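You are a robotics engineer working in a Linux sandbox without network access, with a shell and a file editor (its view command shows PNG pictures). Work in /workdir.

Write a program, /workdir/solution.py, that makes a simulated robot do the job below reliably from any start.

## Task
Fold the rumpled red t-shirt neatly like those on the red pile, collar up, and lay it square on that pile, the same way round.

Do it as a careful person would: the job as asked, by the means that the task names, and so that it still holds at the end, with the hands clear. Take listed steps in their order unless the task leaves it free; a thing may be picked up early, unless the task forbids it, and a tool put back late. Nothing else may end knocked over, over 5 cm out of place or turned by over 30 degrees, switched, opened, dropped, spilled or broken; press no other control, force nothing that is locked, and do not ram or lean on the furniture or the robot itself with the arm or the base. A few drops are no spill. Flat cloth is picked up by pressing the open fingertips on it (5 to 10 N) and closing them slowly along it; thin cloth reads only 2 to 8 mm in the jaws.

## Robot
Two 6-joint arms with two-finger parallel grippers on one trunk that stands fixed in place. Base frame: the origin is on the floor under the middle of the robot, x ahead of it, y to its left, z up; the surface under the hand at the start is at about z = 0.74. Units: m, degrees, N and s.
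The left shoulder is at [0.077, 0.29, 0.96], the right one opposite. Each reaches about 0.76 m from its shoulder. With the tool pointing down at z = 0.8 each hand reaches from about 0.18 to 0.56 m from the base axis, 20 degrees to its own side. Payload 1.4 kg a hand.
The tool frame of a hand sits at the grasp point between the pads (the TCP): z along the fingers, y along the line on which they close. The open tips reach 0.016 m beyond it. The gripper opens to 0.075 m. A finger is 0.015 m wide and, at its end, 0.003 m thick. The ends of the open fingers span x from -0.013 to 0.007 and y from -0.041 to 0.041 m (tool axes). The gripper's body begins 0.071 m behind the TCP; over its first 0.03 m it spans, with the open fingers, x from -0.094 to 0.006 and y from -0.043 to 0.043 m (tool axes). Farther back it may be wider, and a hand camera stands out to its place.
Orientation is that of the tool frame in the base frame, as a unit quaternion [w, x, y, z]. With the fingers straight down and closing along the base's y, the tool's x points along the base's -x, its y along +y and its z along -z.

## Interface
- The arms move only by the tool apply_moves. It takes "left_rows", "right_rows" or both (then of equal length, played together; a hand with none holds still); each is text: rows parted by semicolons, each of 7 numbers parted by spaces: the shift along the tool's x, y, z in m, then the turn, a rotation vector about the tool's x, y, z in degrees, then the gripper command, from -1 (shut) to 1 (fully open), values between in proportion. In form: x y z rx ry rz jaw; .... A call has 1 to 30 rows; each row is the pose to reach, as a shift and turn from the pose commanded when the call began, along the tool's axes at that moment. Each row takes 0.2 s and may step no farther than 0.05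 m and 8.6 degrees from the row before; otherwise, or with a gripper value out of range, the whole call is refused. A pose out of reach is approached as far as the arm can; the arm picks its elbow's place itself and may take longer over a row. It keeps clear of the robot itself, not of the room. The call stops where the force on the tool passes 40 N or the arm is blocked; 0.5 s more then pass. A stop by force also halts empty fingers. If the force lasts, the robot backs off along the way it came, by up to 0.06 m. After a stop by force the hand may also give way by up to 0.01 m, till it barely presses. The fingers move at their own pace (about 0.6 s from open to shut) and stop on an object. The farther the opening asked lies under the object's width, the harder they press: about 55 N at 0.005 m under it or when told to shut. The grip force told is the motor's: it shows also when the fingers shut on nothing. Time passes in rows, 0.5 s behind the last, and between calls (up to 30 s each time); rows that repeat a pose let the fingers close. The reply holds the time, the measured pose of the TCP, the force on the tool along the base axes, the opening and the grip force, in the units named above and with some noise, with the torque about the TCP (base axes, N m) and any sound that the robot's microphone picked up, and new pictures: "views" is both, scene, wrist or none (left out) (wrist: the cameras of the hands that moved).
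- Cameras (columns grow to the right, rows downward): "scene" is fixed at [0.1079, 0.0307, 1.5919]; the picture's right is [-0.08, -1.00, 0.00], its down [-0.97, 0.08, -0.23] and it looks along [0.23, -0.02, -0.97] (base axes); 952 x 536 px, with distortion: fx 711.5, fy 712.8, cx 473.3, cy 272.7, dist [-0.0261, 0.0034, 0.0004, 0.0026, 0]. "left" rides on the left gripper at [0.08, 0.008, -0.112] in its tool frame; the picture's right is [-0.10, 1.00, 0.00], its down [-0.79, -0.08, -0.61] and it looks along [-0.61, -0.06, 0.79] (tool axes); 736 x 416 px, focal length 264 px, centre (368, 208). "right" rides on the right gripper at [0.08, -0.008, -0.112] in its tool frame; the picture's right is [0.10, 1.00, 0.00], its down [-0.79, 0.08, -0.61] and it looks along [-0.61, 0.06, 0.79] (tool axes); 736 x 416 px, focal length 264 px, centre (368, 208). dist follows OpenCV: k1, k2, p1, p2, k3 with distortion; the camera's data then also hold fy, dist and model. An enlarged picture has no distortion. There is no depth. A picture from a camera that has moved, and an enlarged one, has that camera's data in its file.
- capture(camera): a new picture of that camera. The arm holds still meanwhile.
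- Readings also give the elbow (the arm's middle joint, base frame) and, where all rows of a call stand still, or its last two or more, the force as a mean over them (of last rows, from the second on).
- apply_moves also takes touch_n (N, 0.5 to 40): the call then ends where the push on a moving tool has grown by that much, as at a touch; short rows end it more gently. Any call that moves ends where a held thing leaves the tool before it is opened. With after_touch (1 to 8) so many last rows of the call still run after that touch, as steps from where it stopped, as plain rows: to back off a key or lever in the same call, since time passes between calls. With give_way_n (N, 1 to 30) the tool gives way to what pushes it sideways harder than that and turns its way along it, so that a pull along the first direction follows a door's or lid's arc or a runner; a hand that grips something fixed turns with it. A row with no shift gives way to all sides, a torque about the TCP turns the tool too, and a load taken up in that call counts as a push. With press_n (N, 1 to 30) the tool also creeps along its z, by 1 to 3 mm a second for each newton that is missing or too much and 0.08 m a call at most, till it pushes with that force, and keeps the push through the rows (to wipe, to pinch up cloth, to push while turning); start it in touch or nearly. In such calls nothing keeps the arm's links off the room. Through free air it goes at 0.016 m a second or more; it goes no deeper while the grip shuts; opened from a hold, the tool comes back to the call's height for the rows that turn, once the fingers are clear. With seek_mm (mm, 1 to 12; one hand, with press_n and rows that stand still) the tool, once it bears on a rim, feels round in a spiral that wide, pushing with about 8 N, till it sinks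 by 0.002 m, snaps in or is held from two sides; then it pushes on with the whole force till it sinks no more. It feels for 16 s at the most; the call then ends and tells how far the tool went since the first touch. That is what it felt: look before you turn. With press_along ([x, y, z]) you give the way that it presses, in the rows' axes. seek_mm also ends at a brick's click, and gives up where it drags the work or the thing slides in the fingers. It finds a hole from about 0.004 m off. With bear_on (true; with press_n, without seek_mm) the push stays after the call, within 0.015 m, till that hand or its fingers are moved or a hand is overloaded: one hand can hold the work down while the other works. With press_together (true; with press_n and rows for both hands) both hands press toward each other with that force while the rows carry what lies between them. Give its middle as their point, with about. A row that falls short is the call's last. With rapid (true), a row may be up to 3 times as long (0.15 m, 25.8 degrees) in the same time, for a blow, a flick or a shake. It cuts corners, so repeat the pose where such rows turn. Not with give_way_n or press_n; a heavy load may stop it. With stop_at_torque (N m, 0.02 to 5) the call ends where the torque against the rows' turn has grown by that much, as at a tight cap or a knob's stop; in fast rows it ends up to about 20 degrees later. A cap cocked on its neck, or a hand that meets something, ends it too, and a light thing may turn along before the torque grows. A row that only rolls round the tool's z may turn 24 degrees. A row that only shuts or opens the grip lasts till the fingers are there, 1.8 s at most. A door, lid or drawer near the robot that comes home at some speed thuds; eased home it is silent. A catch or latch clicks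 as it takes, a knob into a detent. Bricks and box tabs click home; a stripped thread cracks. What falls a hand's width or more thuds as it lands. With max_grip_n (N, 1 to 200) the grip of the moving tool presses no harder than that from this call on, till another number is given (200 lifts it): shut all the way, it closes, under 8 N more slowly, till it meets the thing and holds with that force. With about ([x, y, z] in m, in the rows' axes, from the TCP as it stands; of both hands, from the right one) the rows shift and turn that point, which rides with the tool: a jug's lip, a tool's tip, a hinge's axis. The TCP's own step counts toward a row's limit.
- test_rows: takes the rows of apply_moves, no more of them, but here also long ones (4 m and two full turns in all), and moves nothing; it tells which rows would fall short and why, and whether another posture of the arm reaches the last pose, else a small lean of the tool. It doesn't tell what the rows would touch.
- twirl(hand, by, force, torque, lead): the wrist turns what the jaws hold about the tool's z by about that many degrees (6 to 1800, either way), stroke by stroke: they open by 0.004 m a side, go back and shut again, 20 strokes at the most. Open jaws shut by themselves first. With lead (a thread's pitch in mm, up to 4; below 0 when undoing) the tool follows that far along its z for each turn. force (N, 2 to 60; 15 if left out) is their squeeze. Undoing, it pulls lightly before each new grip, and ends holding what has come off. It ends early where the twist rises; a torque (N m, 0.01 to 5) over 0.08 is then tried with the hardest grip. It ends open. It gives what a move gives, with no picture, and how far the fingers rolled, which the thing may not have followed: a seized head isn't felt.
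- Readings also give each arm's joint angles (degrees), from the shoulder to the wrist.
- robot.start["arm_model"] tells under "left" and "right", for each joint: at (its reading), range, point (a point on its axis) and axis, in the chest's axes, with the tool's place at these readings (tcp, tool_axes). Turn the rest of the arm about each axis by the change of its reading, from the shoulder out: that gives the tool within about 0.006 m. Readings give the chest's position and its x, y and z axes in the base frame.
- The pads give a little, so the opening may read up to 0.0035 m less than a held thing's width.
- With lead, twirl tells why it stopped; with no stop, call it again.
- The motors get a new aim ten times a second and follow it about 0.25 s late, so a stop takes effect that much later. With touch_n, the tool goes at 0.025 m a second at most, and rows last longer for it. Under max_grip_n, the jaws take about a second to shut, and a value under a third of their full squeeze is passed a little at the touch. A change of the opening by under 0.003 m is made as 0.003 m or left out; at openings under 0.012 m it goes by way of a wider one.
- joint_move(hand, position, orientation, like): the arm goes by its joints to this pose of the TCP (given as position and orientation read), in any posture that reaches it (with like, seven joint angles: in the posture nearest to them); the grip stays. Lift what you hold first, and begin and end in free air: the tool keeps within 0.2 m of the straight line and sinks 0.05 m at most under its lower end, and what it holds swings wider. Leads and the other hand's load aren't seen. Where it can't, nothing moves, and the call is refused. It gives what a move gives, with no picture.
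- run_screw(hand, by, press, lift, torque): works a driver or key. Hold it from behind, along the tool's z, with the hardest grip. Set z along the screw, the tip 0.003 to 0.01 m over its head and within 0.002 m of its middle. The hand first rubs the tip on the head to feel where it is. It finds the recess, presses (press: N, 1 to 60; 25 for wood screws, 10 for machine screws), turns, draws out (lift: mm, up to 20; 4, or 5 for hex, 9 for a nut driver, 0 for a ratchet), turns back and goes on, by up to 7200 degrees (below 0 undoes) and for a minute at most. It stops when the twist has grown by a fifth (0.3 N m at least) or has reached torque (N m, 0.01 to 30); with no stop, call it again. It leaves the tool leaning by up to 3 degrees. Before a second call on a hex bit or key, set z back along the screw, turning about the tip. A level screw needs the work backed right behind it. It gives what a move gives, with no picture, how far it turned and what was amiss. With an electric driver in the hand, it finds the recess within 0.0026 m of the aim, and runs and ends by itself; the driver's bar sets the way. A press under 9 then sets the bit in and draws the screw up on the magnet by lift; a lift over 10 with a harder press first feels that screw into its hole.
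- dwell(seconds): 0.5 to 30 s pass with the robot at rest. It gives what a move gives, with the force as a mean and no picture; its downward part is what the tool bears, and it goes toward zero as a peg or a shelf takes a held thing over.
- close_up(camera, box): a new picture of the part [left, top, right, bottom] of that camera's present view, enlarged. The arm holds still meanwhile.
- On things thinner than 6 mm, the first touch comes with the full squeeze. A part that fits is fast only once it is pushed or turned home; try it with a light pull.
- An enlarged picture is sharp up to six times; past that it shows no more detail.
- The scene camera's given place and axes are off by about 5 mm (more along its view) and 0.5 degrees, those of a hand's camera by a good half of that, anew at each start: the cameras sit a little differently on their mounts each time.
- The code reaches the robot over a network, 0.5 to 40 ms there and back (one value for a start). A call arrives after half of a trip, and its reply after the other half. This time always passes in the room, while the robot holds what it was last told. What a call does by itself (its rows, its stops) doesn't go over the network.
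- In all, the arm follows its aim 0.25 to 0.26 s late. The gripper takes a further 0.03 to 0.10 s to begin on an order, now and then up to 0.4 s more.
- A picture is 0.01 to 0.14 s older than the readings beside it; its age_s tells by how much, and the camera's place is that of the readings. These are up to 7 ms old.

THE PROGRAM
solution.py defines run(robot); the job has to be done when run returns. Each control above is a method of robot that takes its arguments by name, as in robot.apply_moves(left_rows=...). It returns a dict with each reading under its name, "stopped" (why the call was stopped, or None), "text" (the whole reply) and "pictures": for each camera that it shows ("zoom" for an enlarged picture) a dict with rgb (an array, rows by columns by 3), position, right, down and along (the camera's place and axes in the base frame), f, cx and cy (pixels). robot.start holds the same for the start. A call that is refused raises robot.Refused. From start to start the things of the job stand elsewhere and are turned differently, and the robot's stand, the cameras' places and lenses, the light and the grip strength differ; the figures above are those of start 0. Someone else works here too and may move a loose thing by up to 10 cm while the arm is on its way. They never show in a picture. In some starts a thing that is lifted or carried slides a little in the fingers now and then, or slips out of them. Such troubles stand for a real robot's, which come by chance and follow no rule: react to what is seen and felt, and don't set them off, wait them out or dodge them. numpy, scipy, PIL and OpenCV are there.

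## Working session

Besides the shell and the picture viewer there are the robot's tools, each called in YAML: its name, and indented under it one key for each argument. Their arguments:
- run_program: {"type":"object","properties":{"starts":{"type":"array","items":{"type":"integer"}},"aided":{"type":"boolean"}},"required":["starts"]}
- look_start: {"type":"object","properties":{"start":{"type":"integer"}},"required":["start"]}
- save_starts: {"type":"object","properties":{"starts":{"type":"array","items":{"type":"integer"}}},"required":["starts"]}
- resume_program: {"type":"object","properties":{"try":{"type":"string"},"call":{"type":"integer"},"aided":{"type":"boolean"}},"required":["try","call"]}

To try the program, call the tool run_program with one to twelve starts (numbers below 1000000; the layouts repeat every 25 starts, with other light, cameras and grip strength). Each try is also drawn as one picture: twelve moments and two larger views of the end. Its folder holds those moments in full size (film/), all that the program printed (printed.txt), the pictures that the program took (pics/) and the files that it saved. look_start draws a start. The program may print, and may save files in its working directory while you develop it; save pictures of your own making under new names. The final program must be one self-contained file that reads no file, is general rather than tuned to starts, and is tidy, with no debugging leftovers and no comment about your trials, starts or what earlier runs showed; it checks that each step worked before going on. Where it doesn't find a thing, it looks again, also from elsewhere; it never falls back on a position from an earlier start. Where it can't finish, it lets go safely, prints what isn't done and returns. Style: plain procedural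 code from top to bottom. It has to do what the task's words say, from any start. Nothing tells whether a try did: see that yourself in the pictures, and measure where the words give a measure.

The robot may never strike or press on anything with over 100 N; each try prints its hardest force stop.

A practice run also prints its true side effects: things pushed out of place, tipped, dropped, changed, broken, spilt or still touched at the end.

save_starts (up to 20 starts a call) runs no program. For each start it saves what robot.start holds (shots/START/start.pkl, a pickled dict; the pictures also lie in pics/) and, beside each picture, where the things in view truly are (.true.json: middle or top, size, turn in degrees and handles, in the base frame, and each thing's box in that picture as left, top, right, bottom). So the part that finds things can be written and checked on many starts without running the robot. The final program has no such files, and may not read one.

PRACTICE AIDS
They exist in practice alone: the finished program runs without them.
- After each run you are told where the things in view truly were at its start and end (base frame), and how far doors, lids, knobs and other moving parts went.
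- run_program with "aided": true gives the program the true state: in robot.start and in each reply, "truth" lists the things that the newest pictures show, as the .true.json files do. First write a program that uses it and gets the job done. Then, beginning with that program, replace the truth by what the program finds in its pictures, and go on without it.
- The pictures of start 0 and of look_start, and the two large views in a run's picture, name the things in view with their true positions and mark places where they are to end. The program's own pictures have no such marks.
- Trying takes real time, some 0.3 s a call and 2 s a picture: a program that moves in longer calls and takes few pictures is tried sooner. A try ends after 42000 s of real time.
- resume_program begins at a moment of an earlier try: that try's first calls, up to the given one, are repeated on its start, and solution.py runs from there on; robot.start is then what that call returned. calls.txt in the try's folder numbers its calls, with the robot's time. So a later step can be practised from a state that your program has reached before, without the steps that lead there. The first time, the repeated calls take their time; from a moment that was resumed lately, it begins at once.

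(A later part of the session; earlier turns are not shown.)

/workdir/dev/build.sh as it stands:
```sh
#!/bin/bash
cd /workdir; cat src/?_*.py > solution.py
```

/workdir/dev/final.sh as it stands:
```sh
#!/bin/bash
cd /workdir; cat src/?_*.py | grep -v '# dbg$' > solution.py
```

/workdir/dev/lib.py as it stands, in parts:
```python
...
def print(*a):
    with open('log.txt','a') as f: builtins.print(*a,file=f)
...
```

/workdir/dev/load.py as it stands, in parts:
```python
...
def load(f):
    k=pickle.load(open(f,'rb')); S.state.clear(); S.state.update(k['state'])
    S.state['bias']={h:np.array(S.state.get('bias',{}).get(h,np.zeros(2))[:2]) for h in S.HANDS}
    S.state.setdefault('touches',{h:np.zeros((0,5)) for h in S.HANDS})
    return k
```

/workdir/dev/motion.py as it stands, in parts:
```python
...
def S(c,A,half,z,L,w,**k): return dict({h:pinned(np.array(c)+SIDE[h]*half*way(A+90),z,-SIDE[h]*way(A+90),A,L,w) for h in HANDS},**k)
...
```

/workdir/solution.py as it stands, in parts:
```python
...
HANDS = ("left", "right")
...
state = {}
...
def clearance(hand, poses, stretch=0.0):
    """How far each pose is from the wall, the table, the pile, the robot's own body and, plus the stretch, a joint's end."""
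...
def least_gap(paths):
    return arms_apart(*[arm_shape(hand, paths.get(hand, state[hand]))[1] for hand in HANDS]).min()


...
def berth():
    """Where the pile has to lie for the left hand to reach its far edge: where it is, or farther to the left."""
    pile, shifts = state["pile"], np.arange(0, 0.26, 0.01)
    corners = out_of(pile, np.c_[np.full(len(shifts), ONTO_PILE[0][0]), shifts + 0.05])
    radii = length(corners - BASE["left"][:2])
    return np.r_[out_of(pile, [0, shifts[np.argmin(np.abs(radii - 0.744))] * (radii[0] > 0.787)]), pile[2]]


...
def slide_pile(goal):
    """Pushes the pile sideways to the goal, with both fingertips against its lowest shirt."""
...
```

```bash
cd /workdir && cat src/g_steps.py
```

```text
# ---------------------------------------------------------------- opening the shirt

def follows(*steps):
    """Whether the last step taken was one of these."""
    return any(step in steps for step in state["steps"][-1:])


def cuff_of(shirt, sleeve):
    """Where to pinch a sleeve: a little within its outermost corner."""
    corner = sleeve[np.argmax(length(sleeve - shirt["points"].mean(0)))]
    return corner + 0.033 * unit(unit(sleeve.mean(0) - corner) + unit(shirt["points"].mean(0) - corner))


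def rim_of(cloth, angle):
    """Where to pinch the outermost part, in a direction, of the cloth at these places."""
    corner = cloth[np.argmax(cloth @ way(angle))]
    return corner + 0.021 * unit(cloth[length(cloth - corner) < 0.05].mean(0) - corner)


def open_heap(shirt):
    """Draws aside the cloth that covers a peeping cuff, takes that cuff as well, and spreads the shirt by the two."""
    if area(shirt["mask"]) > 0.05 or not shirt["pale"] or len(shirt["pale"][0]) > 900 or len(state["steps"]) > 1:
        return False
    park()
    peeping = shirt["pale"][0].mean(0)
    outward = heading(peeping - shirt["points"].mean(0))
    cover = rim_of(shirt["points"], outward + 42)
    ends = cover + 0.19 * way(outward + np.arange(100, 161, 10))
    end = ends[np.argmin(reach_cost("right", ends, 0.1) + lack(ends[:, 0] - 0.25) + np.arange(len(ends)) * 0.15)]
    dbg("OPEN HEAP", outward, cover, end, inside(state["table"], TABLE_SIZE, end))  # dbg
    if inside(state["table"], TABLE_SIZE, end) < -0.02:
        return False
    if grasp(shirt, {"right": cover}, grip_stance({"right": cover}, outward + 67, 0.03, ())[0]):
        yaw = state["right"][3]
        move(raised(present(["right"]), 0.058), stance({"right": pose_at(end, 0.103, yaw - 40)})[0])
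        chart = chart_beside_pile(take_picture("scene"))
        found = patches((chart >= PALE) & (length(GRID - peeping) < 0.25), 0.008)
        shirt = describe(chart, found[0]) if found else None
        keep("look", chart=chart, mask=found[0] if found else None)  # dbg
        if holds("right") and shirt and shirt["pale"]:
            cuff = cuff_of(shirt, shirt["pale"][0])
            if grasp(shirt, {"left": cuff}, grip_stance({"left": cuff}, outward + 12, 0.03, ())[0]):
                hang_and_lay(BY_CORNERS, plan(present(), BY_CORNERS, 1, [((0, 0.18), (0.3, -0.01), 55)])[0], 1)
    let_go()
    return True


def spread_by_cuffs(shirt):
    """Hangs the shirt by its cuffs, or by a shoulder whose sleeve is hidden, and lays it down with its front up."""
    frame, cloth = shirt["frame"], shirt["points"]
    if frame is None:
        return False
    sleeves = [[part for part in shirt["pale"] if 400 < len(part) < 4000
                and length(into(frame, part.mean(0)) - [0.07, 0.17 * side]) < 0.1] for side in (1, -1)]
    if shirt["neck"] is not None and follows(lay_on_pile, double_back):
        # What peeps out beside a folded shirt's chest belongs to its hem.
        sleeves, cloth = [[], []], cloth[inside(np.r_[shirt["neck"], frame[2]], np.array([0.04, 0.184]), cloth) > 0]
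    elif not (all(sleeves) or any(sleeves) and shirt["neck"] is not None):
        return False
    cuffs = [cuff_of(shirt, parts[0]) if parts else rim_of(cloth, frame[2] + turn) for parts, turn in zip(sleeves, (55, -55))]
    points, cost = assign([cuffs])
    dbg("CUFFS", points, cost, list(map(len, sleeves)))  # dbg
    if cost > 45 or length(cuffs[0] - cuffs[1]) < 0.115:
        return False
    side, lay = -1 if points["left"] is cuffs[0] else 1, BY_CUFFS if all(sleeves) else BY_RIM
    for hand, point in points.items():
        point -= max(length(point + state["offset"] - BASE[hand][:2]) - 0.645, 0) * way(bearing(hand, point))
    start = frame_between(points)
    end = plan(points, lay, side, [((0.27, 0.14), (0.27, -0.14), 0)])[0]
    return relay(shirt, points, start[2] - 0.4 * np.clip(start[2], -60, 60), 0.035 if any(sleeves) else 0.018, lay, side, end)


def smooth_by_hem(shirt):
    """Hangs the shirt by the corners of its hem, which lays it down flat."""
    if shirt["frame"] is None:
        return False
    frame, places = straightened(shirt, np.arange(-0.17, -0.02, 0.02))
    widths = np.ptp(sections_in_view(shirt, frame, np.arange(-0.18, -0.05, 0.02))[1], axis=1)
    if widths.min() < 0.255 or widths.max() > 0.35:
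        return False
    corners = []
    for side in (1, -1):
        at = section(places, 1, side * 0.12)[0] + 0.021
        corners.append(out_of(frame, [at, side * (max(side * section(places, 0, at)) - 0.014)]))
    points, cost = assign([corners])
    dbg("HEM", points, cost)  # dbg
    if cost > 30 or length(corners[0] - corners[1]) < 0.21:
        return False
    side = trailing_side(points, shirt)
    lines = [((0.37, k * 0.08), (0, k * 0.085))[::side] + (0,) for k in (1, -1)]
    return relay(shirt, points, frame[2], 0.045, BY_HEM, side, plan(points, BY_HEM, side, lines)[0],
                 left=HEM_LAYERS, right=HEM_LAYERS)


def shake_out(shirt):
    """Hangs a shirt of no known shape by two places of its rim, and turns it over if it lies open with its back up.

    What trails farthest after a lay is a corner. Hung by corner after corner, the shirt falls open.
    """
    rim = [rim_of(shirt["points"], angle) for angle in range(0, 360, 15)]
    last, corner = state["shaken"] if follows(shake_out) else (None, None)
    back_up = area(shirt["mask"]) > 0.095 and sum(map(len, shirt["pale"])) > 0.8 * len(shirt["points"])
    choices = []
    for i, j in zip(*np.triu_indices(len(rim), 1)):
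        points, cost = assign([(rim[i], rim[j])])
        cost -= 80 * min(length(rim[i] - rim[j]), 0.27)
        cost -= 60 * abs(into(frame_between(points), shirt["points"].mean(0))[0]) * (3 if back_up else 1)
        old, new = sorted(HANDS, key=lambda hand: 0 if last is None else into(last, points[hand])[0])
        if last is not None:
            cost += 30 * min(length(points[old] - corner), 0.15) * (not back_up) - 90 * into(last, points[new])[0]
        choices.append((cost, points, new))
    for _, points, new in sorted(choices, key=lambda choice: choice[0])[:40:8]:
        dbg("SHAKE", points, new, back_up, area(shirt["mask"]))  # dbg
        start, side = frame_between(points), trailing_side(points, shirt) * (-1 if back_up else 1)
        end = plan(points, BY_RIM, side, [((0, k * 0.17), (0.3, 0))[::k] + (k * 60,) for k in (1, -1)])[0]
        state["shaken"] = end + [0, 0, 90 - 90 * side], out_of(end, [0, SIDE[new] * 0.17])
        if relay(shirt, points, start[2], 0.03, BY_RIM, side, end):
            return True
    return False


def draw_near(shirt):
    """Drags the shirt with one hand to where both hands can reach it."""
    places = GRID[::10, ::10].reshape(-1, 2)
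    cost = sum(reach_cost(hand, places - [0.08, 0]) + (length(places - BASE[hand][:2]) / 0.3) ** 2 for hand in HANDS)
    cost += lack(inside(state["table"], TABLE_SIZE, places) - 0.12) + lack(-inside(state["pile"], FOLDED_SIZE, places) - 0.14)
    end = places[cost.argmin()]
    choices = [(hand, rim_of(shirt["points"], angle)) for hand in HANDS for angle in range(0, 360, 30)]
    for hand, point in sorted(choices, key=lambda c: reach_cost(*c, 0, bearing(*c)) + 30 * length(c[1] - end)):
        goals = grip_stance({hand: point}, bearing(hand, point), 0.04, ())[0]
        if goals is None:
            continue
        dbg("DRAW", hand, point, end)  # dbg
        if grasp(shirt, {hand: point}, goals):
            yaw = state[hand][3] + bearing(hand, end) - bearing(hand, point)
            move(*stances({hand: pose_at(at, height, yaw)} for at, height in ((point, 0.07), ((point + end) / 2, 0.15), (end, 0.04))))
        let_go()
        return True
    return False


# ---------------------------------------------------------------- folding it

def fold_line(places, neck, side):
    """Where to pinch shoulder and hem on one side of the shirt, if that side lies open all along."""
    rims = np.array([max(side * section(places, 0, at)) - side * neck[1] for at in (0.13, -0.03, -0.09, -0.15, -0.195)])
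    shoulder, hem = neck[1] + side * (SIDE_FOLD + np.array([0, rims[-1] - HALF_BODY + 0.002]))
    line = np.array([(section(places, 1, shoulder)[1] - 0.019, shoulder), (section(places, 1, hem)[0] + 0.022, hem)])
    dbg("line?", side, rims, line.ravel())  # dbg
    straight = np.ptp(rims[1:]) < 0.022 and abs(rims[1:].mean() - HALF_BODY) < 0.025
    return line if straight and rims[0] > 0.12 and line[0, 0] - line[1, 0] > 0.34 else None


def fold_sides(shirt):
    """Hangs a shirt that lies at its full length from one fold line and lays it to and fro, which turns both sides under."""
    if shirt["neck"] is None:
        return False
    frame, places = straightened(shirt, np.arange(-0.19, -0.02, 0.02))
    neck = into(frame, shirt["neck"])
    dbg("flat?", neck, np.array([np.ptp(section(places, 0, at)) for at in (-0.2, -0.14, -0.08, -0.03)]))  # dbg
    if neck[0] < 0.14 or abs(neck[1]) > 0.05 or any(abs(into(frame, part.mean(0))[1]) < 0.06 for part in shirt["pale"] if len(part) > 600):
        return False
    lines = [line for line in (fold_line(places, neck, side) for side in (1, -1)) if line is not None]
    if len(lines) < 2 and not follows(smooth_by_hem):
        return False
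    choices = []
    for line in lines:
        for upper, lower in (HANDS, HANDS[::-1]):
            points = dict(zip((upper, lower), out_of(frame, line)))
            cost = pair_cost(points["left"], points["right"], 0, frame[2])
            if cost > 35:
                continue
            side = trailing_side(points, shirt)
            grips = [((0.03, 0), (0.13, 0))[::side * SIDE[upper]] + (0,)]
            end, trouble = plan(points, TO_AND_FRO, side, grips, upper)
            choices.append((cost + trouble, points, side, end, {lower: TWO_LAYERS}))
            dbg("SIDES", frame, points, cost, trouble)  # dbg
    choices.sort(key=lambda choice: choice[0])
    return any(relay(shirt, points, frame[2], 0.038, TO_AND_FRO, side, end, **needs)
               for cost, points, side, end, needs in choices if cost < 60)


def as_strip(shirt):
    """The frame in the middle of the last fold, and the width there, if the shirt lies as a strip with its neck in the middle."""
    if shirt["neck"] is None:
        return None
    frame, places = straightened(shirt, np.arange(-0.2, 0.13, 0.02))
    widths = np.ptp(sections_in_view(shirt, frame, np.arange(-0.21, 0.1, 0.03))[1], axis=1)
    ends, neck = section(places, 1, 0), into(frame, shirt["neck"])
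    dbg("strip?", frame, shirt["frame"], "widths", widths, "ends", ends, "neck", neck, [len(p) for p in shirt["pale"]])  # dbg
    even = np.abs(widths - STRIP_WIDTH).max() < 0.035 and abs(widths.mean() - STRIP_WIDTH) < 0.016
    if not even or abs(neck[1]) > 0.022 or ends[0] > -0.225:
        return None
    across = section(places, 0, LAST_FOLD)
    return np.r_[out_of(frame, [LAST_FOLD, across.mean()]), frame[2]], np.ptp(across)


# ---------------------------------------------------------------- laying it on the pile

def slide_pile(goal):
    """Pushes the pile sideways to the goal, with both fingertips against its lowest shirt."""
    pile = np.r_[state["pile"][:2], goal[2]]
    shift = into(pile, goal[:2])[1]
    if abs(shift) < 0.025:
        return True
    side = np.sign(shift)
    edge = -side * (FOLDED_SIZE[1] / 2 + ROUNDED_RIM) - 0.01
    push = pile[2] + 90 * side
    lean = (28 if side < 0 else 8) * way(push)
    poses = [np.r_[out_of(pile, [0.008, edge + at]) + state["offset"], TABLE + height, wrap(push + 180), lean, 0.075]
             for at, height in ((-0.038 * side, 0.09), (-0.034 * side, 0.011), (shift, 0.011), (shift - 0.04 * side, 0.03))]
    poses = [raised({"right": pose}, sag("right", pose)) for pose in poses]
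    dbg("SLIDE", pile, shift)  # dbg
    travel(poses[0])
    del state["pile"]
    move(poses[1], dict(poses[2], step=0.015), poses[2])
    went = into(pile, measured("right")[:2] - state["offset"])[1] - edge
    state["pile"] = np.r_[out_of(pile, [0, side * max(side * went, 0)]), pile[2]]
    park(poses[3:])
    follow_pile(take_picture("scene"))
    dbg("slid", state["pile"], into(goal, state["pile"][:2]))  # dbg
    return abs(into(goal, state["pile"][:2])[1]) < 0.04


def within_reach(frame, height, span):
    """The frame, drawn back by up to 0.04 m till both hands reach."""
    for back in np.arange(0, 0.041, 0.004):
        wishes = side_by_side(ahead_of(frame, -back), height, span, dict.fromkeys(HANDS, (0, 0, 0)))
        if all(length(wishes[hand][:3] - BASE[hand]) < 0.776 for hand in HANDS):
            break
    return ahead_of(frame, -back)


def over_pile(target, span):
    """The (frame, height, span)s of the lay onto the pile, whose frame as the hands reckon is the target."""
    pile = target - np.r_[state["offset"], 0]
    return [(within_reach(ahead_of(pile, ahead), height, span), height, span) for ahead, height in ONTO_PILE]


def front_marks(chart, frame):
    """How far ahead the neck lies in a frame about the chest, and how far aside the neck and the tip of the sails."""
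    necks = patches((chart == PALE) & (length(GRID - out_of(frame, [0.08, 0])) < 0.075), 0.0003)
    if not necks or (chart[grown(necks[0], 2)] == UNSEEN).any():
        return None
    neck = into(frame, GRID[necks[0]]).mean(0)
    white = into(frame, GRID[(chart == OTHER) & (length(GRID - out_of(frame, neck - [0.078, 0])) < 0.045)])
    tip = white[white[:, 0] > white[:, 0].max() - 0.015].mean(0) if len(white) > 10 else neck
    return np.array([neck[0], (neck[1] + tip[1]) / 2])


def across_strip(fold, width):
    """The places and poses for pinching the strip on its last fold, so that the jaws catch the turned-under sides too.

    These sides hang straight when they are held near their middles, so the hands go as far in as there is room for
    them. They keep farther apart if the strip has to be turned far, since their fingers then twist the cloth.
    """
    choices = []
    for inset in np.arange(0.03, 0.054 - 0.00013 * abs(wrap(fold[2] - state["pile"][2])), 0.005):
        span = width - 2 * inset
        points = {hand: out_of(fold, [0, SIDE[hand] * span / 2]) for hand in HANDS}
        goals, cost = grip_stance(points, fold[2] + 90, 0.075, over_pile(berth(), span)[::4], 6, (30, 10))
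        choices.append((cost + 1000 * (goals is None) - 2000 * inset, points, goals))
    dbg("insets", [round(c[0]) for c in choices])  # dbg
    return min(choices, key=lambda choice: choice[0])[1:]


def carrying(path, tilts):
    """The legs of a move through (frame, height, span)s on which the hands keep their tilts toward the cloth."""
    return stances((side_by_side(*stage, tilts) for stage in path), 6)


def carry_to_pile(shirt, points, goals, target):
    """Lifts the strip across its middle, so that it hangs doubled, and lays it on the pile, collar first."""
    dbg("ONTO PILE", frame_between(points), target)  # dbg
    wanted = [0.079, into(frame_between(points), (shirt["neck"] + shirt["frame"][:2]) / 2)[1] - 0.003]
    if not grasp(shirt, points, goals, left=THREE_LAYERS, right=THREE_LAYERS):
        return False
    start, _, tilts = hold()
    span = length(between(*map(measured, HANDS))[:2]) + 0.001 + 0.00012 * abs(target[2] - start[2])
    tilts = {hand: tilt + [0, 20, 0] for hand, tilt in tilts.items()}
    lift = [(start, 0.03, span), (start, 0.265, span), ((start + ahead_of(target, ONTO_PILE[0][0])) / 2, ONTO_PILE[0][1], span)]
    legs = carrying(lift + over_pile(target, span), tilts)
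    if not (move(*legs[1:4]) and all(map(holds, HANDS))):
        if any(map(holds, HANDS)):
            move(*legs[2::-1])
        return False
    legs = legs[3:]
    for tries_left in (2, 1, 0):
        move(*legs)
        marks = front_marks(chart_of(take_picture("scene"), PILE_HEIGHT + 0.022), state["pile"])
        keep("laid", scene=state["last"], pile=state["pile"])  # dbg
        dbg("marks", marks, "wanted", wanted)  # dbg
        if marks is None or np.abs(marks - wanted).max() < 0.012 or not tries_left or not all(map(holds, HANDS)):
            break
        move(*legs[::-1])
        target = np.r_[out_of(target, np.clip(0.8 * (wanted - marks), -0.03, 0.03)), target[2]]
        legs = carrying(over_pile(target, span), tilts)
    return True


def outline_on_pile(picture, frame, height):
    """What a picture shows around the pile, and the mask of the cloth there."""
    chart = chart_of(picture, height)
    found = patches((chart >= PALE) & (inside(frame, FOLDED_SIZE, GRID) > -0.06), 0.01)
    return chart, found[0] if found else inside(frame, FOLDED_SIZE, GRID) > -0.1


def judge(before, after):
    """Compares pictures of the pile without and with the shirt, taken from the same place.

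    Gives the worst miss of size, place, shape or smoothness as a share of what is allowed, and where the fold lies on the pile.
    """
    boat = find_print(*outline_on_pile(before, state["pile"], PILE_HEIGHT))[0]
    frame = state["pile"] if boat is None else ahead_of(boat, HULL_TO_MIDDLE)
    bare = into(frame, GRID[outline_on_pile(before, frame, PILE_HEIGHT - 0.008)[1]])
    bare = bare[np.abs(bare[:, 1]) < min(bare[:, 1].max() + 0.01, 0.001 - bare[:, 1].min())]
    middle, scale = (bare.min(0) + bare.max(0)) / 2, np.clip(FOLDED_SIZE / np.ptp(bare, axis=0), 0.9, 1.1)
    chart, mask = outline_on_pile(after, frame, PILE_HEIGHT + 0.016)
    grid = (into(frame, GRID) - middle) * scale
    places, hull = grid[mask], grid[mask & (chart == BLUE)]
    low, high = np.transpose([np.percentile(places[:, 0], [0.5, 99.5]), np.percentile(places[:, 1], [0.1, 99.9])])
    fold = np.array([low[0], section(places, 0, low[0] + 0.04).mean()])
    light = from_above(after, cv2.blur(after["rgb"][..., 1], (3, 3)), PILE_HEIGHT + 0.016)
    neckline = grid[(light > 1.4 * value_at(light, GRID - 0.007 * way(frame[2])) + 5) & (length(grid - [0.095, 0]) < 0.055)]
    chest = shrunk(mask & (chart >= PALE), 4) & (np.abs(grid) < [0.04, 0.06]).all(-1)
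    if len(neckline) < 20 or len(hull) < 60 or not chest.any():
        return np.inf, fold
    neck = np.median(neckline[neckline[:, 0] < np.percentile(neckline[:, 0], 2) + 0.012], 0)
    # Where the pile shows beside the shirt, a corner sticks out farther than it seems to.
    sides = np.median([section(places, 0, at) for at in np.arange(-0.08, 0.08, 0.01)], 0)
    sticks_out = 1.3 * max(sides[0] - low[1], high[1] - sides[1])
    # Where the pile shows behind the shirt, the print tells where the shirt ends.
    hull, size = np.median(hull, 0), FOLDED_SIZE + 2 * ROUNDED_RIM
    rear = np.array([max(low[0], hull[0] + LAST_FOLD - 0.003), low[1]])
    misses = np.abs(np.r_[high - rear - size, low + size / 2, rear + size / 2, high - size / 2,
                          neck - (low + high) / 2 - [0.08, 0], 0.9 * hull[1]])
    shade = cv2.blur(np.log(from_above(after, cv2.blur(after["rgb"][..., 0], (5, 5)), PILE_HEIGHT + 0.016) + 10.0), (3, 3))
    crease = np.percentile(length(np.dstack(np.gradient(shade)))[chest], 97)
    dbg("JUDGE crease", round(crease * 1000), "size", (high - rear) * 1000, "low", low * 1000, "high", high * 1000, "out", round(sticks_out * 1000), "neck", neck * 1000, "hull", hull * 1000, "miss", round(misses.max() * 1000), scale * 100)  # dbg
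    return max(misses.max() / MOST_MISS, sticks_out / MOST_STICKING_OUT, crease / MOST_CREASE), fold


def lay_on_pile(shirt):
    """Brings the pile within reach and a shirt that lies as a strip onto it, and notes how neatly it lies there."""
    strip = as_strip(shirt)
    if V("strip") and state["steps"].count(fold_sides) < 2: return False  # dbg
    points, goals = across_strip(*strip) if strip and abs(wrap(strip[0][2] - state["pile"][2])) < 75 else (None, None)
    if goals is None:
        return False
    state["extra"] = {"strip zoom": zoom(shirt["points"]), "fold": strip[0]}  # dbg
    slide_pile(berth())
    post = {"right": overlook("right", state["pile"], FOLDED_SIZE + 0.06)}
    travel(post)
    before = take_picture("right")
    target = np.r_[(feel_for_pile() + state["pile"][:2] + state["offset"] / 2) / 2, state["pile"][2] - 1]
    state["covered"] = carry_to_pile(shirt, points, goals, target)
    let_go()
    if state["covered"]:
        state["extra"]["zoom"] = zoom(out_of(state["pile"], [(a, b) for a in (-0.14, 0.14) for b in (-0.13, 0.13)]))  # dbg
        travel(post)
        state["miss"], fold = judge(before, take_picture("right"))
        keep("final", before=before, after=state["last"], **state.pop("extra"))  # dbg
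        state["fold"] = np.r_[out_of(target, np.clip(fold, [-0.12, -0.03], [-0.1, 0.03])), target[2]]
    return True


# ---------------------------------------------------------------- starting over

def lay_by_fold(fold, rims, floor):
    """Takes the shirt across its last fold, between the rims, and lays it doubled on the table with its shoulders in reach."""
    rims = rims.mean() + max(np.ptp(rims) / 2 - 0.025, 0.035) * np.array([-1, 1])
    points = {hand: out_of(fold, [0, np.clip(SIDE[hand] * 0.055, *rims)]) for hand in HANDS}
    end = plan(points, BY_FOLD, 1, [((0.215, 0.06), (0.215, -0.06), 90)])[0]
    goals = grip_stance(points, fold[2] + 90, 0.05, [(end, 0.02, 0.11)], inward=(30, 10), floor=floor)[0]
    if goals is None:
        return False
    if travel(stance(raised(goals, 0.06))[0]):
        gather(goals, out_of(fold, [0.2, 0]), dict.fromkeys(HANDS, TWO_LAYERS))
    taken = all(map(holds, HANDS))
    if taken:
        hang_and_lay(BY_FOLD, end, 1)
    let_go()
    return taken


def double_back(shirt):
    """Brings the shoulders of a strip that has gone wrong within reach."""
    if shirt["frame"] is None or not follows(fold_sides, lay_on_pile) or abs(shirt["frame"][2]) > 100:
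        return False
    dbg("DOUBLE BACK", shirt["frame"])  # dbg
    fold = ahead_of(shirt["frame"], LAST_FOLD)
    return lay_by_fold(fold, section(into(fold, shirt["points"]), 0, 0), 0)


def take_off_pile():
    """Lays the folded shirt on the table again."""
    dbg("TAKE OFF", state["fold"])  # dbg
    fold = ahead_of(state["fold"] - np.r_[state["offset"], 0], 0.028)
    state["covered"] = not lay_by_fold(fold, STRIP_WIDTH * np.array([-0.5, 0.5]), PILE_HEIGHT)
    return not state["covered"]


# ---------------------------------------------------------------- the whole job

def fold_and_stack():
    """Takes the most advanced step that the shirt is ready for, till it lies neatly on the pile. Gives what is left undone, or None."""
    for rounds_left in range(MOST_ROUNDS, 0, -1):
        shirt = look() or look()
        if time.time() - T0 > 6300: return "time"  # dbg
        if shirt is None:
            return "the shirt was not found on the table"
        steps = [step for step in (lay_on_pile, fold_sides, smooth_by_hem, spread_by_cuffs, double_back, open_heap)
                 if state["steps"][-3:].count(step) < 2]
        taken = next((step for step in steps + [shake_out, draw_near] if step(shirt)), None)
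        if state["misfits"] != 1 or taken is None:
            state["steps"].append(taken)
        if state["steps"][-2:] == [None, None]:
            return "the shirt lies out of the hands' reach"
        if not state["covered"]:
            continue
        if V("redo") and state["steps"].count(lay_on_pile) == 1: state["miss"] = 9  # dbg
        if V("once"): return "once"  # dbg
        print(f"The shirt lies on the pile, off by {state['miss']:.0%} of what is allowed.")
        if state["miss"] <= min(0.7 + 0.05 * state["steps"].count(lay_on_pile), 1):
            return None
        if time.time() - T0 > 5000: return "time"  # dbg
        if rounds_left < 10 or not (take_off_pile() or take_off_pile()):
            return "the shirt is on the pile, but does not lie neatly" if state["miss"] > 1 else None
    return "the shirt is not folded and lies on the table"


def run(robot):
    state.clear()
    state.update({"robot": robot, "reply": robot.start, "offset": np.zeros(2), "bias": {hand: np.zeros(2) for hand in HANDS},
                  "touches": {hand: np.zeros((0, 5)) for hand in HANDS},
                  "doubt": 0.015, "misfits": 0, "mounts": {}, "first red": {}, "covered": False, "steps": []})
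    for hand in HANDS:
        state[hand] = measured(hand)
        picture, axes = robot.start["pictures"][hand], tool_axes(state[hand])[0]
        state["mounts"][hand] = (picture["position"] - state[hand][:3]) @ axes, camera_axes(picture) @ axes, picture["f"]
    if not survey():
        print("Not done: the pile of folded shirts was not found.")
        return
    home = state["pile"]
    slides = length(berth() - home) > 0
    undone = fold_and_stack()
    if slides and not (slide_pile(home) or slide_pile(home)):
        print("Not done: the pile is not back in its place.")
    park()
    print(f"Not done: {undone}." if undone else "Done: the shirt lies folded on the pile.")
def zoom(points):  # dbg
    c, r, _ = project(state["scene"], np.c_[points, np.full(len(points), 0.77)])  # dbg
    box = [int(max(c.min() - 10, 0)), int(max(r.min() - 10, 0)), int(min(c.max() + 10, 951)), int(min(r.max() + 10, 535))]  # dbg
    if box[2] - box[0] > 60 and box[3] - box[1] > 60: return dict(state["robot"].close_up(camera="scene", box=box)["pictures"]["zoom"])  # dbg
```

```bash
cd /workdir && dev/build.sh; cat > /tmp/slide_chk.py <<'EOF'
import os,sys,pickle,glob,numpy as np; sys.path.insert(0,'/workdir'); import solution as S
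from solution import *
S.dbg=lambda *a: print('  ',*a)
S.keep=lambda *a,**k:0
def play(paths,rapid=False):
    c={h[0]:round(float(clearance(h,p).min()),3) for h,p in paths.items()}
    print('    ',c,'gap',round(least_gap(paths),3),*[f"{h[0]} {p[-1][:3]} {p[-1][3:6].round()} minz {p[:,2].min():.4f}" for h,p in paths.items()])
    for h,p in paths.items(): state[h]=p[-1]
    return True
S.play=play; S.measured=lambda h: state[h]; S.take_picture=lambda c:0; S.follow_pile=lambda p:0
for pat in sys.argv[1:]:
  for f in sorted(glob.glob('/workdir/runs/'+pat+'_look.pkl')):
    k=pickle.load(open(f,'rb')); state.clear(); state.update(k['state']); print(f[14:], state['pile'], berth())
    state.setdefault('touches',{h:np.zeros((0,5)) for h in HANDS})
    home=state['pile'].copy()
    print(slide_pile(berth()), state['pile'])
    print(slide_pile(home), state['pile'])
EOF
ls runs | grep -E '^06' | tr '\n' ' '; ls runs/069_start8102 | head -30; python3 /tmp/slide_chk.py '063_start6003/k04' '064_start7108/k04'; python3 dev/dry.py '069_start8114/k11'
```

```text
060_start5019 061_start5019 062_start5019 063_start6003 063_start6008 063_start6012 063_start6013 063_start6016 063_start6023 063_start6114 063_start6119 063_start6122 063_start6209 063_start6214 063_start6222 064_start7102 064_start7108 064_start7109 064_start7113 064_start7114 064_start7115 064_start7119 064_start7122 064_start7134 064_start7139 064_start7144 064_start7147 069_start8102 069_start8109 069_start8111 069_start8113 069_start8114 069_start8122 calls.txt
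film
film.png
k01_look.pkl
k02_aim.pkl
k03_look.pkl
k04_aim.pkl
k05_look.pkl
k06_aim.pkl
k07_aim.pkl
k08_look.pkl
k09_aim.pkl
k10_aim.pkl
k11_look.pkl
k12_aim.pkl
k13_aim.pkl
k14_look.pkl
k15_aim.pkl
k16_aim.pkl
k17_laid.pkl
k18_final.pkl
log.txt
pics
printed.txt
solution.py
069_start8114/k11_look.pkl
   plan [  0.404   0.201 -93.912] -> [  0.465   0.14  -75.   ] side -1 cost 22.1
   fold [ 0.446  0.21  15.   ] overhang 0.022
   insets [-47, -58, -68, -78]
    {'left': array([-75.,  10., -39.]), 'right': array([94., -1., 40.])}
```

```bash
cd /workdir && cat src/f_plan.py; cat dev/rej.py dev/fin2.py; cat /tmp/ends.py
```

```text
# ---------------------------------------------------------------- where to lay the shirt

def lack(room, scale=0.012):
    """A cost that is small where there is room to spare and grows fast where it is lacking."""
    return (1.5 * np.logaddexp(0, -room / scale)) ** 2


def reach_cost(hand, points, height=0.0, yaw=None):
    """How hard it is to get the fingertips to places. With a yaw, they are to pinch there."""
    radius = length(points - BASE[hand][:2])
    cost = lack(radius - 0.14 - 0.15 * height) + lack(points[..., 0] - 0.205)
    if yaw is None:
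        return cost + lack(0.755 - np.hypot(radius, TABLE + height - BASE[hand][2])) + lack(from_wall(points) - 0.005)
    choices = []
    for turn in np.arange(-45, 46, 7.5):
        # The hand reaches farther by leaning along its jaws, if its body has room for that before the trunk.
        askew = wrap(yaw + turn - bearing(hand, points), 180)
        room = (points[..., 0] - 0.2 - 0.095 * way(bearing(hand, points) + askew)[..., 0]) / 0.045
        choices.append((turn / 15) ** 2 + lack(0.535 + 0.125 * way(askew)[..., 0] * np.clip(room, -0.9, 1) - radius))
    cost += np.min(choices, 0)
    cost += lack(-inside(state["pile"], FOLDED_SIZE, points) - 0.035) + lack(inside(state["table"], TABLE_SIZE, points) - 0.015)
    return cost + lack(from_wall(points) - 0.07 - 0.05 * np.abs(np.sin(np.radians(yaw - state["table"][2]))))


def pair_cost(left, right, height=0.0, yaw=None):
    """The same for both hands. Each has to stay on its own side of the other's arm, or low under its elbow."""
    cost, crossed = 0, True
    for hand, own, other in (("left", left, right), ("right", right, left)):
        along, between = unit(own - BASE[hand][:2]), other - own
        aside = SIDE[hand] * (along[..., 1] * between[..., 0] - along[..., 0] * between[..., 1])
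        beyond = (along * between).sum(-1)
        beside = lack(np.hypot(aside, np.maximum(beyond, 0)) - np.minimum(0.15, 0.7 * length(between)))
        under = np.where((beyond < -0.3) & (height < 0.17), 3 + lack(aside + 0.06), np.inf)
        cost = cost + reach_cost(hand, own, height, yaw) + np.minimum(beside, under)
        crossed = crossed & (aside < 0) & (beside < under)
    return cost + 100 * crossed


def frame_between(points):
    """The frame midway between the hands' places that has the left one to its left."""
    return np.r_[(points["left"][:2] + points["right"][:2]) / 2, wrap(heading(points["left"] - points["right"]) - 90)]


def berth():
    """Where the pile has to lie for the left hand to reach its far edge: where it is, or farther to the left."""
    pile, shifts = state["pile"], np.arange(0, 0.26, 0.01)
    corners = out_of(pile, np.c_[np.full(len(shifts), ONTO_PILE[0][0]), shifts + 0.05])
    radii = length(corners - BASE["left"][:2])
    return np.r_[out_of(pile, [0, shifts[np.argmin(np.abs(radii - 0.744))] * (radii[0] > 0.787)]), pile[2]]


def plan(points, lay, side, next_grips, upper="left"):
    """Where to end a lay begun at the places, so that the shirt lies free, in view and in reach for a next grip, and the cost."""
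    start, held = frame_between(points), length((points["left"] - points["right"])[:2])
    frames = np.mgrid[0.21:0.74:0.015, -0.36:0.5:0.02, -97.5:98:7.5].reshape(3, -1).T
    frames = frames[inside(state["table"], TABLE_SIZE, frames[:, :2]) > 0]
    ahead, aside = side * way(frames[:, 2]), way(frames[:, 2] + 90)
    turn = np.abs(wrap(frames[:, 2] - start[2]))
    cost = (turn / 90) ** 2 + lack(100 - turn, 8)
    for toward, height, _ in (lay["path"][0], max(lay["path"][1:]), lay["path"][-1]):
        middle = frames[:, :2] + toward * ahead
        spans = (held, min(held + 0.1, lay["span"])) if lay is BY_RIM else [lay["span"]]
        cost += np.max([pair_cost(middle + span / 2 * aside, middle - span / 2 * aside, height) for span in spans], 0)
    frames, ahead, aside, cost = (values[cost < cost.min() + 25] for values in (frames, ahead, aside, cost))
    places = [frames[:, :2] + toward * ahead + left * aside for toward, left in lay["covers"]]
    middle = np.mean(places, 0)
    cost += (length(middle - state["table"][:2]) / 0.25) ** 2
    pile = state["pile"]
    if lay is TO_AND_FRO:
        pile = berth()
        collar = frames[:, 2] + 90 * SIDE[upper]
        askew, roll = np.abs(wrap(collar - pile[2])), np.abs(wrap(collar - 90 - bearing("right", middle)))
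        cost += (askew / 40) ** 2 + lack(80 - askew, 8) + np.minimum(((roll - 108) / 12) ** 2, 3)
        cost += lack(0.56 - length(middle + 0.12 * way(collar - 90) - BASE["right"][:2]))
    for place in places:
        on_pile = np.maximum(*inside(pile, FOLDED_SIZE, np.array([place, (place + middle) / 2])))
        cost += np.minimum(lack(-on_pile - 0.015), 5 + 250 * np.maximum(on_pile, 0) if lay in (BY_CORNERS, BY_CUFFS, BY_RIM) else 60)
        cost += lack(from_wall(place) - 0.01)
        cost += 0.3 * lack(inside(state["table"], TABLE_SIZE, place)) + 0.03 * lack(value_at(state["in view"], place), 0.03)
    choices = []
    for grips in next_grips:
        left, right = (frames[:, :2] + toward * ahead + left * aside for toward, left in grips[:2])
        choices.append(1.5 * pair_cost(left, right, 0, frames[:, 2] + side * grips[2]))
    cost += np.min(choices, 0) if choices else 0
    dbg("plan", start, "->", frames[cost.argmin()], "side", side, "cost", cost.min().round(1))  # dbg
    return frames[cost.argmin()], cost.min()


def assign(pairs, yaw=None):
    """Of pairs of places, the easiest to pinch, shared out among the hands, and its cost."""
    choices = [dict(zip(HANDS, pair[::order])) for pair in pairs for order in (1, -1)]
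    costs = [pair_cost(c["left"], c["right"], 0, frame_between(c)[2] if yaw is None else yaw) for c in choices]
    return choices[int(np.argmin(costs))], min(costs)


# ---------------------------------------------------------------- taking the shirt up and laying it down

def grip_stance(points, yaw, opening, later, give=20, inward=(0, 0), floor=0):
    """Pinching poses at the places, each hand that way round which also suits the later (frame, height, span)s, and their cost."""
    middle = np.mean(list(points.values()), 0)
    leans = {hand: lean * unit(middle - points[hand]) for hand, lean in zip(points, inward)}
    found = []
    for flips in np.ndindex(*[2] * len(points)):
        yaws = {hand: yaw + 180 * flip for hand, flip in zip(points, flips)}
        wishes = {hand: pose_at(points[hand] + state["bias"][hand], floor, yaws[hand], opening, leans[hand]) for hand in points}
        goals, strain = stance(wishes, level=True, give=give)
        cost = strain
        for frame, height, span in later if strain < 80 else ():
            tilts = {hand: (yaws[hand] - frame_between(points)[2], 0, 0) for hand in HANDS}
            cost += 0.5 * min(stance(side_by_side(frame, height, span, tilts), give=give)[1], 60)
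        found.append((cost + 100 * (strain >= 80), strain, goals))
    cost, strain, goals = min(found, key=lambda f: f[0])
    dbg("stance", {h: g[3:6].round() for h, g in goals.items()}, [(round(float(f[0])), round(float(f[1]))) for f in found])  # dbg
    return goals if strain < 55 else None, cost


def aim(chart, points, goals):
    """Hovers over the goals and corrects their places and tilts by the hands' own pictures. Fails if the shirt has been moved."""
    hovers = {hand: pose_at(points[hand], 0.06, goal[3], goal[6]) for hand, goal in goals.items()}
    if len(hovers) == 2:
        across = points["left"] - points["right"]
        for hand in HANDS:
            hovers[hand][:2] += SIDE[hand] * max(0.11 - length(across) / 2, 0) * unit(across)
    hovers = stance(hovers)[0]
    if not (travel(hovers) or travel(hovers)):
        return False
    offsets = {}
    for hand in goals:
        picture = take_picture(hand)
        error, fit = register(hand, picture, chart)
        keep("aim", hand=hand, picture=picture, chart=chart, point=points[hand])  # dbg
        dbg("register", hand, "offset", -error[:3], np.degrees(error[3:]).round(1), "fit", round(fit, 2))  # dbg
        if fit > 0.55 and length(error[:2] + state["offset"]) < 0.05:
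            offsets[hand] = -error[:2]
            yaw = goals[hand][3]
            goals[hand][4:6] -= np.clip(0.8 * np.degrees(error[3:5]) @ way(yaw), -4, 4) * way(yaw + 90)
    state["misfits"] = 0 if offsets else state["misfits"] + 1
    if offsets:
        state["offset"] = state["offset"] + np.clip(np.mean(list(offsets.values()), 0) - state["offset"], -state["doubt"], state["doubt"])
        state["doubt"] = max(0.7 * state["doubt"], 0.006)
    for hand, goal in goals.items():
        state["bias"][hand] = np.clip(offsets.get(hand, state["offset"]) - state["offset"], -0.015, 0.015)
        goal[:2] = points[hand] + state["offset"] + state["bias"][hand] - 0.00015 * goal[4:6]
        goal[:] = turned_to_reach(hand, goal)
    return state["misfits"] != 1


def gather(goals, middle, needs):
    """Pinches till each hand holds the thickness of cloth that it needs, and tells whether they all do.

    After a miss, a hand tries nearer to the cloth's middle. Hands that are in each other's way try farther apart.
    """
    hands = list(goals)
    move(raised(goals, 0.05))
    for tries_left in (2, 1, 0):
        if not press(goals, 16 if max(needs.values()) > TWO_LAYERS else 10):
            for hand, goal in goals.items():
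                goal[:2] += 0.007 * SIDE[hand] * unit((state["left"] - state["right"])[:2])
            continue
        for hand in goals if tries_left == 2 and not state["covered"] else ():
            note_touch(hand)
        shut_along(goals)
        move(raised(goals, 0.025, 0))
        goals = {h: goals[h] for h in goals if not holds(h) or state["reply"][h + "_width"] < needs[h]}
        if not goals or not tries_left:
            break
        for hand, goal in goals.items():
            goal[:2] += 0.007 * (not holds(hand)) * unit(middle - goal[:2])
            goal[6] = min(goal[6] + 0.01, max(goal[6], 0.06))
        move(raised(goals, 0.012, 0), raised(goals, 0.018, 0.03), raised(goals, 0.026))
    return not goals and all(map(holds, hands))


def grasp(shirt, points, goals, **needs):
    """Takes the shirt at the places, and tells whether the hands hold it."""
    if goals is None or not (aim(shirt["chart"], points, goals) or any(map(holds, HANDS))):
        return False
    return gather(goals, shirt["points"].mean(0), {hand: needs.get(hand, EMPTY_JAWS) for hand in goals})


def side_by_side(frame, height, span, tilts, rise=0.0):
    """Wished poses for hands that hold cloth on either side of a frame, the left one higher by the rise.

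    A hand's tilt is its yaw and leans in the frame. Each makes up for its own bias, as seen at its last pinch.
    """
    wishes = {}
    for hand, side in SIDE.items():
        yaw, lean = frame[2] + tilts[hand][0], out_of(frame * [0, 0, 1], tilts[hand][1:])
        wishes[hand] = pose_at(out_of(frame, [0, side * span / 2]), height + side * rise / 2, yaw, 0, lean)
        wishes[hand][:2] += state["bias"][hand]
    return wishes


def hold():
    """The frame between the hands, their distance and their tilts in that frame."""
    points = {hand: state[hand][:2] - state["offset"] - state["bias"][hand] for hand in HANDS}
    frame = frame_between(points)
    tilts = {hand: np.r_[state[hand][3] - frame[2], into(frame * [0, 0, 1], state[hand][4:6])] for hand in HANDS}
    return frame, length(points["left"] - points["right"]), tilts


def hang_and_lay(lay, end, side):
    """Lifts the shirt till it hangs taut between the hands, and draws it onto the table along the lay's path.

    The hands come down upright. If they hold a fold line, they turn their jaws square to it, so that its ends are not bent.
    """
    start, span, pinched = hold()
    tilts = {hand: (tilt[0] - wrap(tilt[0] - 90, 180) * (lay is TO_AND_FRO), 0, 0) for hand, tilt in pinched.items()}
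    toward, height, rise = lay["path"][0]
    top = ahead_of(end, side * toward)
    span = max(span, 0.335) if lay is BY_CORNERS else span + 0.01 * (lay is TO_AND_FRO)
    halfway = start + np.r_[(top - start)[:2], wrap(top[2] - start[2])] / 2
    wishes = [side_by_side(halfway, 0.58 * height, span, tilts), side_by_side(top, height, span, tilts, rise)]
    if (move(*stances(wishes)) or move(*stances(wishes[1:]))) and all(map(holds, HANDS)):
        span = tauten(min(lay["span"], span + 0.1) if lay is BY_RIM else lay["span"] + 0.01 * (lay is not BY_CORNERS))
    legs = stances(side_by_side(ahead_of(end, side * toward), height, span, tilts, rise) for toward, height, rise in lay["path"])
    legs[:0] = legs[:1] * 3
    for skipped in (0, 4, -2, -1):
        if not any(map(holds, HANDS)) or move(*legs[skipped:]) or state["left"][2] < TABLE + 0.06:
            break


def relay(shirt, points, yaw, opening, lay, side, end, **needs):
    """Takes the shirt up at two places and lays it down anew. Tells whether the hands could get to them."""
    later = [(ahead_of(end, side * toward), height, lay["span"]) for toward, height, _ in (lay["path"][0], lay["path"][-1])]
    goals = grip_stance(points, yaw, opening, later)[0]
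    if goals is None:
        return False
    if lay is TO_AND_FRO:
        # Fingers that lean across the fold line clamp the cloth behind their tips.
        points = {hand: points[hand] + 0.0005 * (goals[hand][4:6] @ way(yaw + 90)) * way(yaw + 90) for hand in HANDS}
    if grasp(shirt, points, goals, **needs) or lay is BY_HEM and all(map(holds, HANDS)):
        hang_and_lay(lay, end, side)
    let_go()
    return True


def trailing_side(points, shirt):
    """On which side of the line between the hands most of the shirt lies: 1 beyond it, -1 before it."""
    return 1 if into(frame_between(points), shirt["points"].mean(0))[0] > 0 else -1

"""rej.py glob: judge again from the saved pictures of runs without logs"""
import sys,glob,os; sys.path.insert(0,'/workdir'); sys.path.insert(0,'/workdir/dev')
import numpy as np, cv2, u, types
src=''.join(open(f).read() for f in sorted(glob.glob('/workdir/src/?_*.py'))); S=types.ModuleType('S'); exec(src,S.__dict__)
def pairs(d):
    R=[u.load(f) for f in sorted(glob.glob(d+'/pics/*right.png'),key=lambda f:int(os.path.basename(f).split('_')[0]))]
    hi=[r for r in R if np.linalg.norm(r['position']-R[-1]['position'])<0.09 and r['along']@R[-1]['along']>0.9]
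    return list(zip(hi[len(hi)%2::2],hi[len(hi)%2+1::2]))
if __name__=='__main__':
  for d in sorted(glob.glob(f'/workdir/runs/{sys.argv[1]}'),key=lambda s:int(s.split('start')[1])%25):
    n=int(d.split('start')[1]); S.state.update({'first red':{},'reply':{'right_width':0.0}}); S.HANDS=('right',)
    for b,a in pairs(d):
        for p in (b,a): p['kinds']=S.sort_colours(p,'right')
        ch=S.chart_of(b,.042); F=[S.ahead_of(f,.08) for f,k in (S.find_print(ch,p) for p in S.patches(ch>=S.PALE,0.012)) if k>0.6]
        if not F: print(n,'no pile'); continue
        S.state['pile']=min(F,key=lambda f:f[1])
        S.dbg=lambda *a: print(n,n%25,*[np.round(x).astype(int) if isinstance(x,np.ndarray) else x for x in a][1:],end=' ')
        print(round(S.judge(b,a)[0],2))
"""fin2.py glob: the film's last frame from above in the true pile's frame, large"""
import sys,glob; sys.path.insert(0,'/workdir'); sys.path.insert(0,'/workdir/dev'); sys.path.insert(0,'/tmp')
import numpy as np, cv2, solution as S, u
from ends import E
T=[]; N=450; r=0.3/N
for d in sorted(glob.glob(f'/workdir/runs/{sys.argv[1]}'),key=lambda s:int(s.split('start')[1])%25):
    n=int(d.split('start')[1]); P,mid,neck=map(np.array,E[n][:3]); P=P+[0,0,90]
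    sc=u.load(sorted(glob.glob(d+'/pics/*scene.png'))[-1]); end=cv2.imread(sorted(glob.glob(d+'/film/*.png'))[-1])[20:380]
    g=np.stack(np.meshgrid((N/2-np.arange(N))*r,(N/2-np.arange(N))*r,indexing='ij'),-1)
    c,w,_=S.project(sc,np.dstack([S.out_of(P,g),np.full((N,N),S.TABLE+.052)]))
    im=cv2.remap(end,((c+.5)*640/952-.5).astype(np.float32),((w+.5)*360/536-.5).astype(np.float32),cv2.INTER_CUBIC)
    px=lambda a,b:(int(N/2-b/r),int(N/2-a/r))
    for m,col in ((0,(0,255,0)),(.025,(255,255,0)),(-.025,(255,255,0))): cv2.rectangle(im,px(.1145+m,.0945+m),px(-.1145-m,-.0945-m),col,1)
    cv2.circle(im,px(*S.into(P,neck)),4,(255,0,0),-1); cv2.putText(im,f'{n} L{n%25}',(2,14),0,0.55,(255,0,0),1); T.append(im)
u.tile(T,4,'/workdir/pics/a.png')
E={235228:((.502,-.49,-94),(.49,-.495),(.613,-.513)),616357:((.424,-.444,-86),(.404,-.447),(.526,-.44)),246084:((.658,.026,-44),(.64,.009),(.727,.1)),
254461:((.428,-.346,-88),(.419,-.337),(.535,-.354)),137637:((.433,-.197,-89),(.414,-.196),(.537,-.19)),145867:((.422,-.405,-92),(.411,-.399),(.526,-.414)),
465293:((.427,-.387,-89),(.4,-.393),(.531,-.4)),928194:((.658,.026,-44),(.642,.017),(.73,.116)),82095:((.425,-.404,-94),(.419,-.406),(.528,-.424)),
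868021:((.383,-.247,-89),(.364,-.248),(.488,-.247)),973323:((.421,-.448,-92),(.416,-.44),(.528,-.47)),214149:((.417,-.395,-89),(.402,-.397),(.53,-.415))}
```

```bash
cd /workdir && ls runs/063_start6003 runs/064_start7108 | grep look; python3 /tmp/slide_chk.py '063_start6003/k14' '064_start7108/k14' '063_start6023/k14'
```

```text
k01_look.pkl
k03_look.pkl
k05_look.pkl
k08_look.pkl
k11_look.pkl
k14_look.pkl
k01_look.pkl
k03_look.pkl
k05_look.pkl
k08_look.pkl
k11_look.pkl
k14_look.pkl
063_start6003/k14_look.pkl [ 0.468 -0.488  1.134] [ 0.463 -0.278  1.134]
   SLIDE [ 0.468 -0.488  1.134] 0.21
     {'r': 0.008} gap 0.536 r [ 0.486 -0.634  0.83 ] [-89.  16.  -4.] minz 0.8300
     {'r': 0.004} gap 0.552 r [ 0.481 -0.386  0.751] [-89.  -0.   8.] minz 0.7510
     {'r': 0.023} gap 0.55 r [ 0.14 -0.58  0.96] [-89.   0.   0.] minz 0.7700
   slid [ 0.463 -0.278  1.134] [0. 0.]
True [ 0.463 -0.278  1.134]
   SLIDE [ 0.463 -0.278  1.134] -0.21000000000000005
     {'r': 0.004} gap 0.379 r [ 0.477 -0.16   0.83 ] [ 91.   1. -28.] minz 0.8300
     {'r': 0.019} gap 0.382 r [ 0.482 -0.408  0.751] [ 91.   1. -28.] minz 0.7510
     {'r': 0.025} gap 0.485 r [ 0.14 -0.58  0.96] [-4.  0.  0.] minz 0.7700
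   slid [ 0.468 -0.488  1.134] [0. 0.]
True [ 0.468 -0.488  1.134]
064_start7108/k14_look.pkl [ 0.433 -0.495  3.07 ] [ 0.424 -0.325  3.07 ]
   SLIDE [ 0.433 -0.495  3.07 ] 0.17000000000000004
     {'r': 0.006} gap 0.535 r [ 0.449 -0.631  0.828] [-87.  11.  -2.] minz 0.8280
     {'r': 0.009} gap 0.56 r [ 0.438 -0.423  0.75 ] [-87.  -0.   8.] minz 0.7491
     {'r': 0.023} gap 0.549 r [ 0.14 -0.58  0.96] [-87.   0.   0.] minz 0.7686
   slid [ 0.424 -0.325  3.07 ] [0. 0.]
True [ 0.424 -0.325  3.07 ]
   SLIDE [ 0.424 -0.325  3.07 ] -0.17000000000000004
     {'r': 0.023} gap 0.387 r [ 0.426 -0.197  0.828] [ 93.   1. -28.] minz 0.8278
     {'r': 0.032} gap 0.387 r [ 0.437 -0.405  0.748] [ 93.   1. -28.] minz 0.7483
     {'r': 0.025} gap 0.479 r [ 0.14 -0.58  0.96] [-4.  0.  0.] minz 0.7674
   slid [ 0.433 -0.495  3.07 ] [0. 0.]
True [ 0.433 -0.495  3.07 ]
063_start6023/k14_look.pkl [ 0.434 -0.438  2.774] [ 0.429 -0.318  2.774]
   SLIDE [ 0.434 -0.438  2.774] 0.12
     {'r': 0.014} gap 0.536 r [ 0.451 -0.586  0.83 ] [-87.   8.   2.] minz 0.8300
     {'r': 0.011} gap 0.562 r [ 0.443 -0.428  0.751] [-87.  -0.   8.] minz 0.7510
     {'r': 0.023} gap 0.55 r [ 0.14 -0.58  0.96] [-87.   0.   0.] minz 0.7700
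   slid [ 0.429 -0.318  2.774] [0. 0.]
True [ 0.429 -0.318  2.774]
   SLIDE [ 0.429 -0.318  2.774] -0.12
     {'r': 0.023} gap 0.392 r [ 0.432 -0.202  0.83 ] [ 93.   1. -28.] minz 0.8300
     {'r': 0.035} gap 0.392 r [ 0.44  -0.36   0.751] [ 93.   1. -28.] minz 0.7510
     {'r': 0.025} gap 0.457 r [ 0.14 -0.58  0.96] [-4.  0.  0.] minz 0.7700
   slid [ 0.434 -0.438  2.774] [0. 0.]
True [ 0.434 -0.438  2.774]
```

```bash
cd /workdir && dev/final.sh && python3 /tmp/lint.py && grep -n 'dbg' solution.py; python3 -c "
import random,os
random.seed()
used={int(d.split('start')[1]) for d in os.listdir('runs') if 'start' in d}
out=[]
for L in (0,1,2,3,4,5,6,8,13,14,15,22):
    while True:
        n=random.randrange(1300,39999)*25+L
        if n not in used: break
    out.append(n)
print(out)"; rm -rf /tmp/src_071; cp -r src /tmp/src_071; cp solution.py /tmp/solution_071.py
```

```text
unused top ['run']
Counter({'pile': 26, 'offset': 20, 'table': 15, 'reply': 9, 'bias': 7, 'covered': 7, 'steps': 6, 'doubt': 5, 'touches': 4, 'robot': 4, 'misfits': 4, 'left': 3, 'right': 3, 'miss': 3, 'mounts': 2, 'in view': 2, 'shaken': 2, 'fold': 2, 'first red': 1})
longest [134, 135, 136, 136, 138, 139, 143, 149]
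[329075, 912776, 878577, 653153, 658904, 160380, 856406, 462958, 428113, 955789, 829615, 978572]
```

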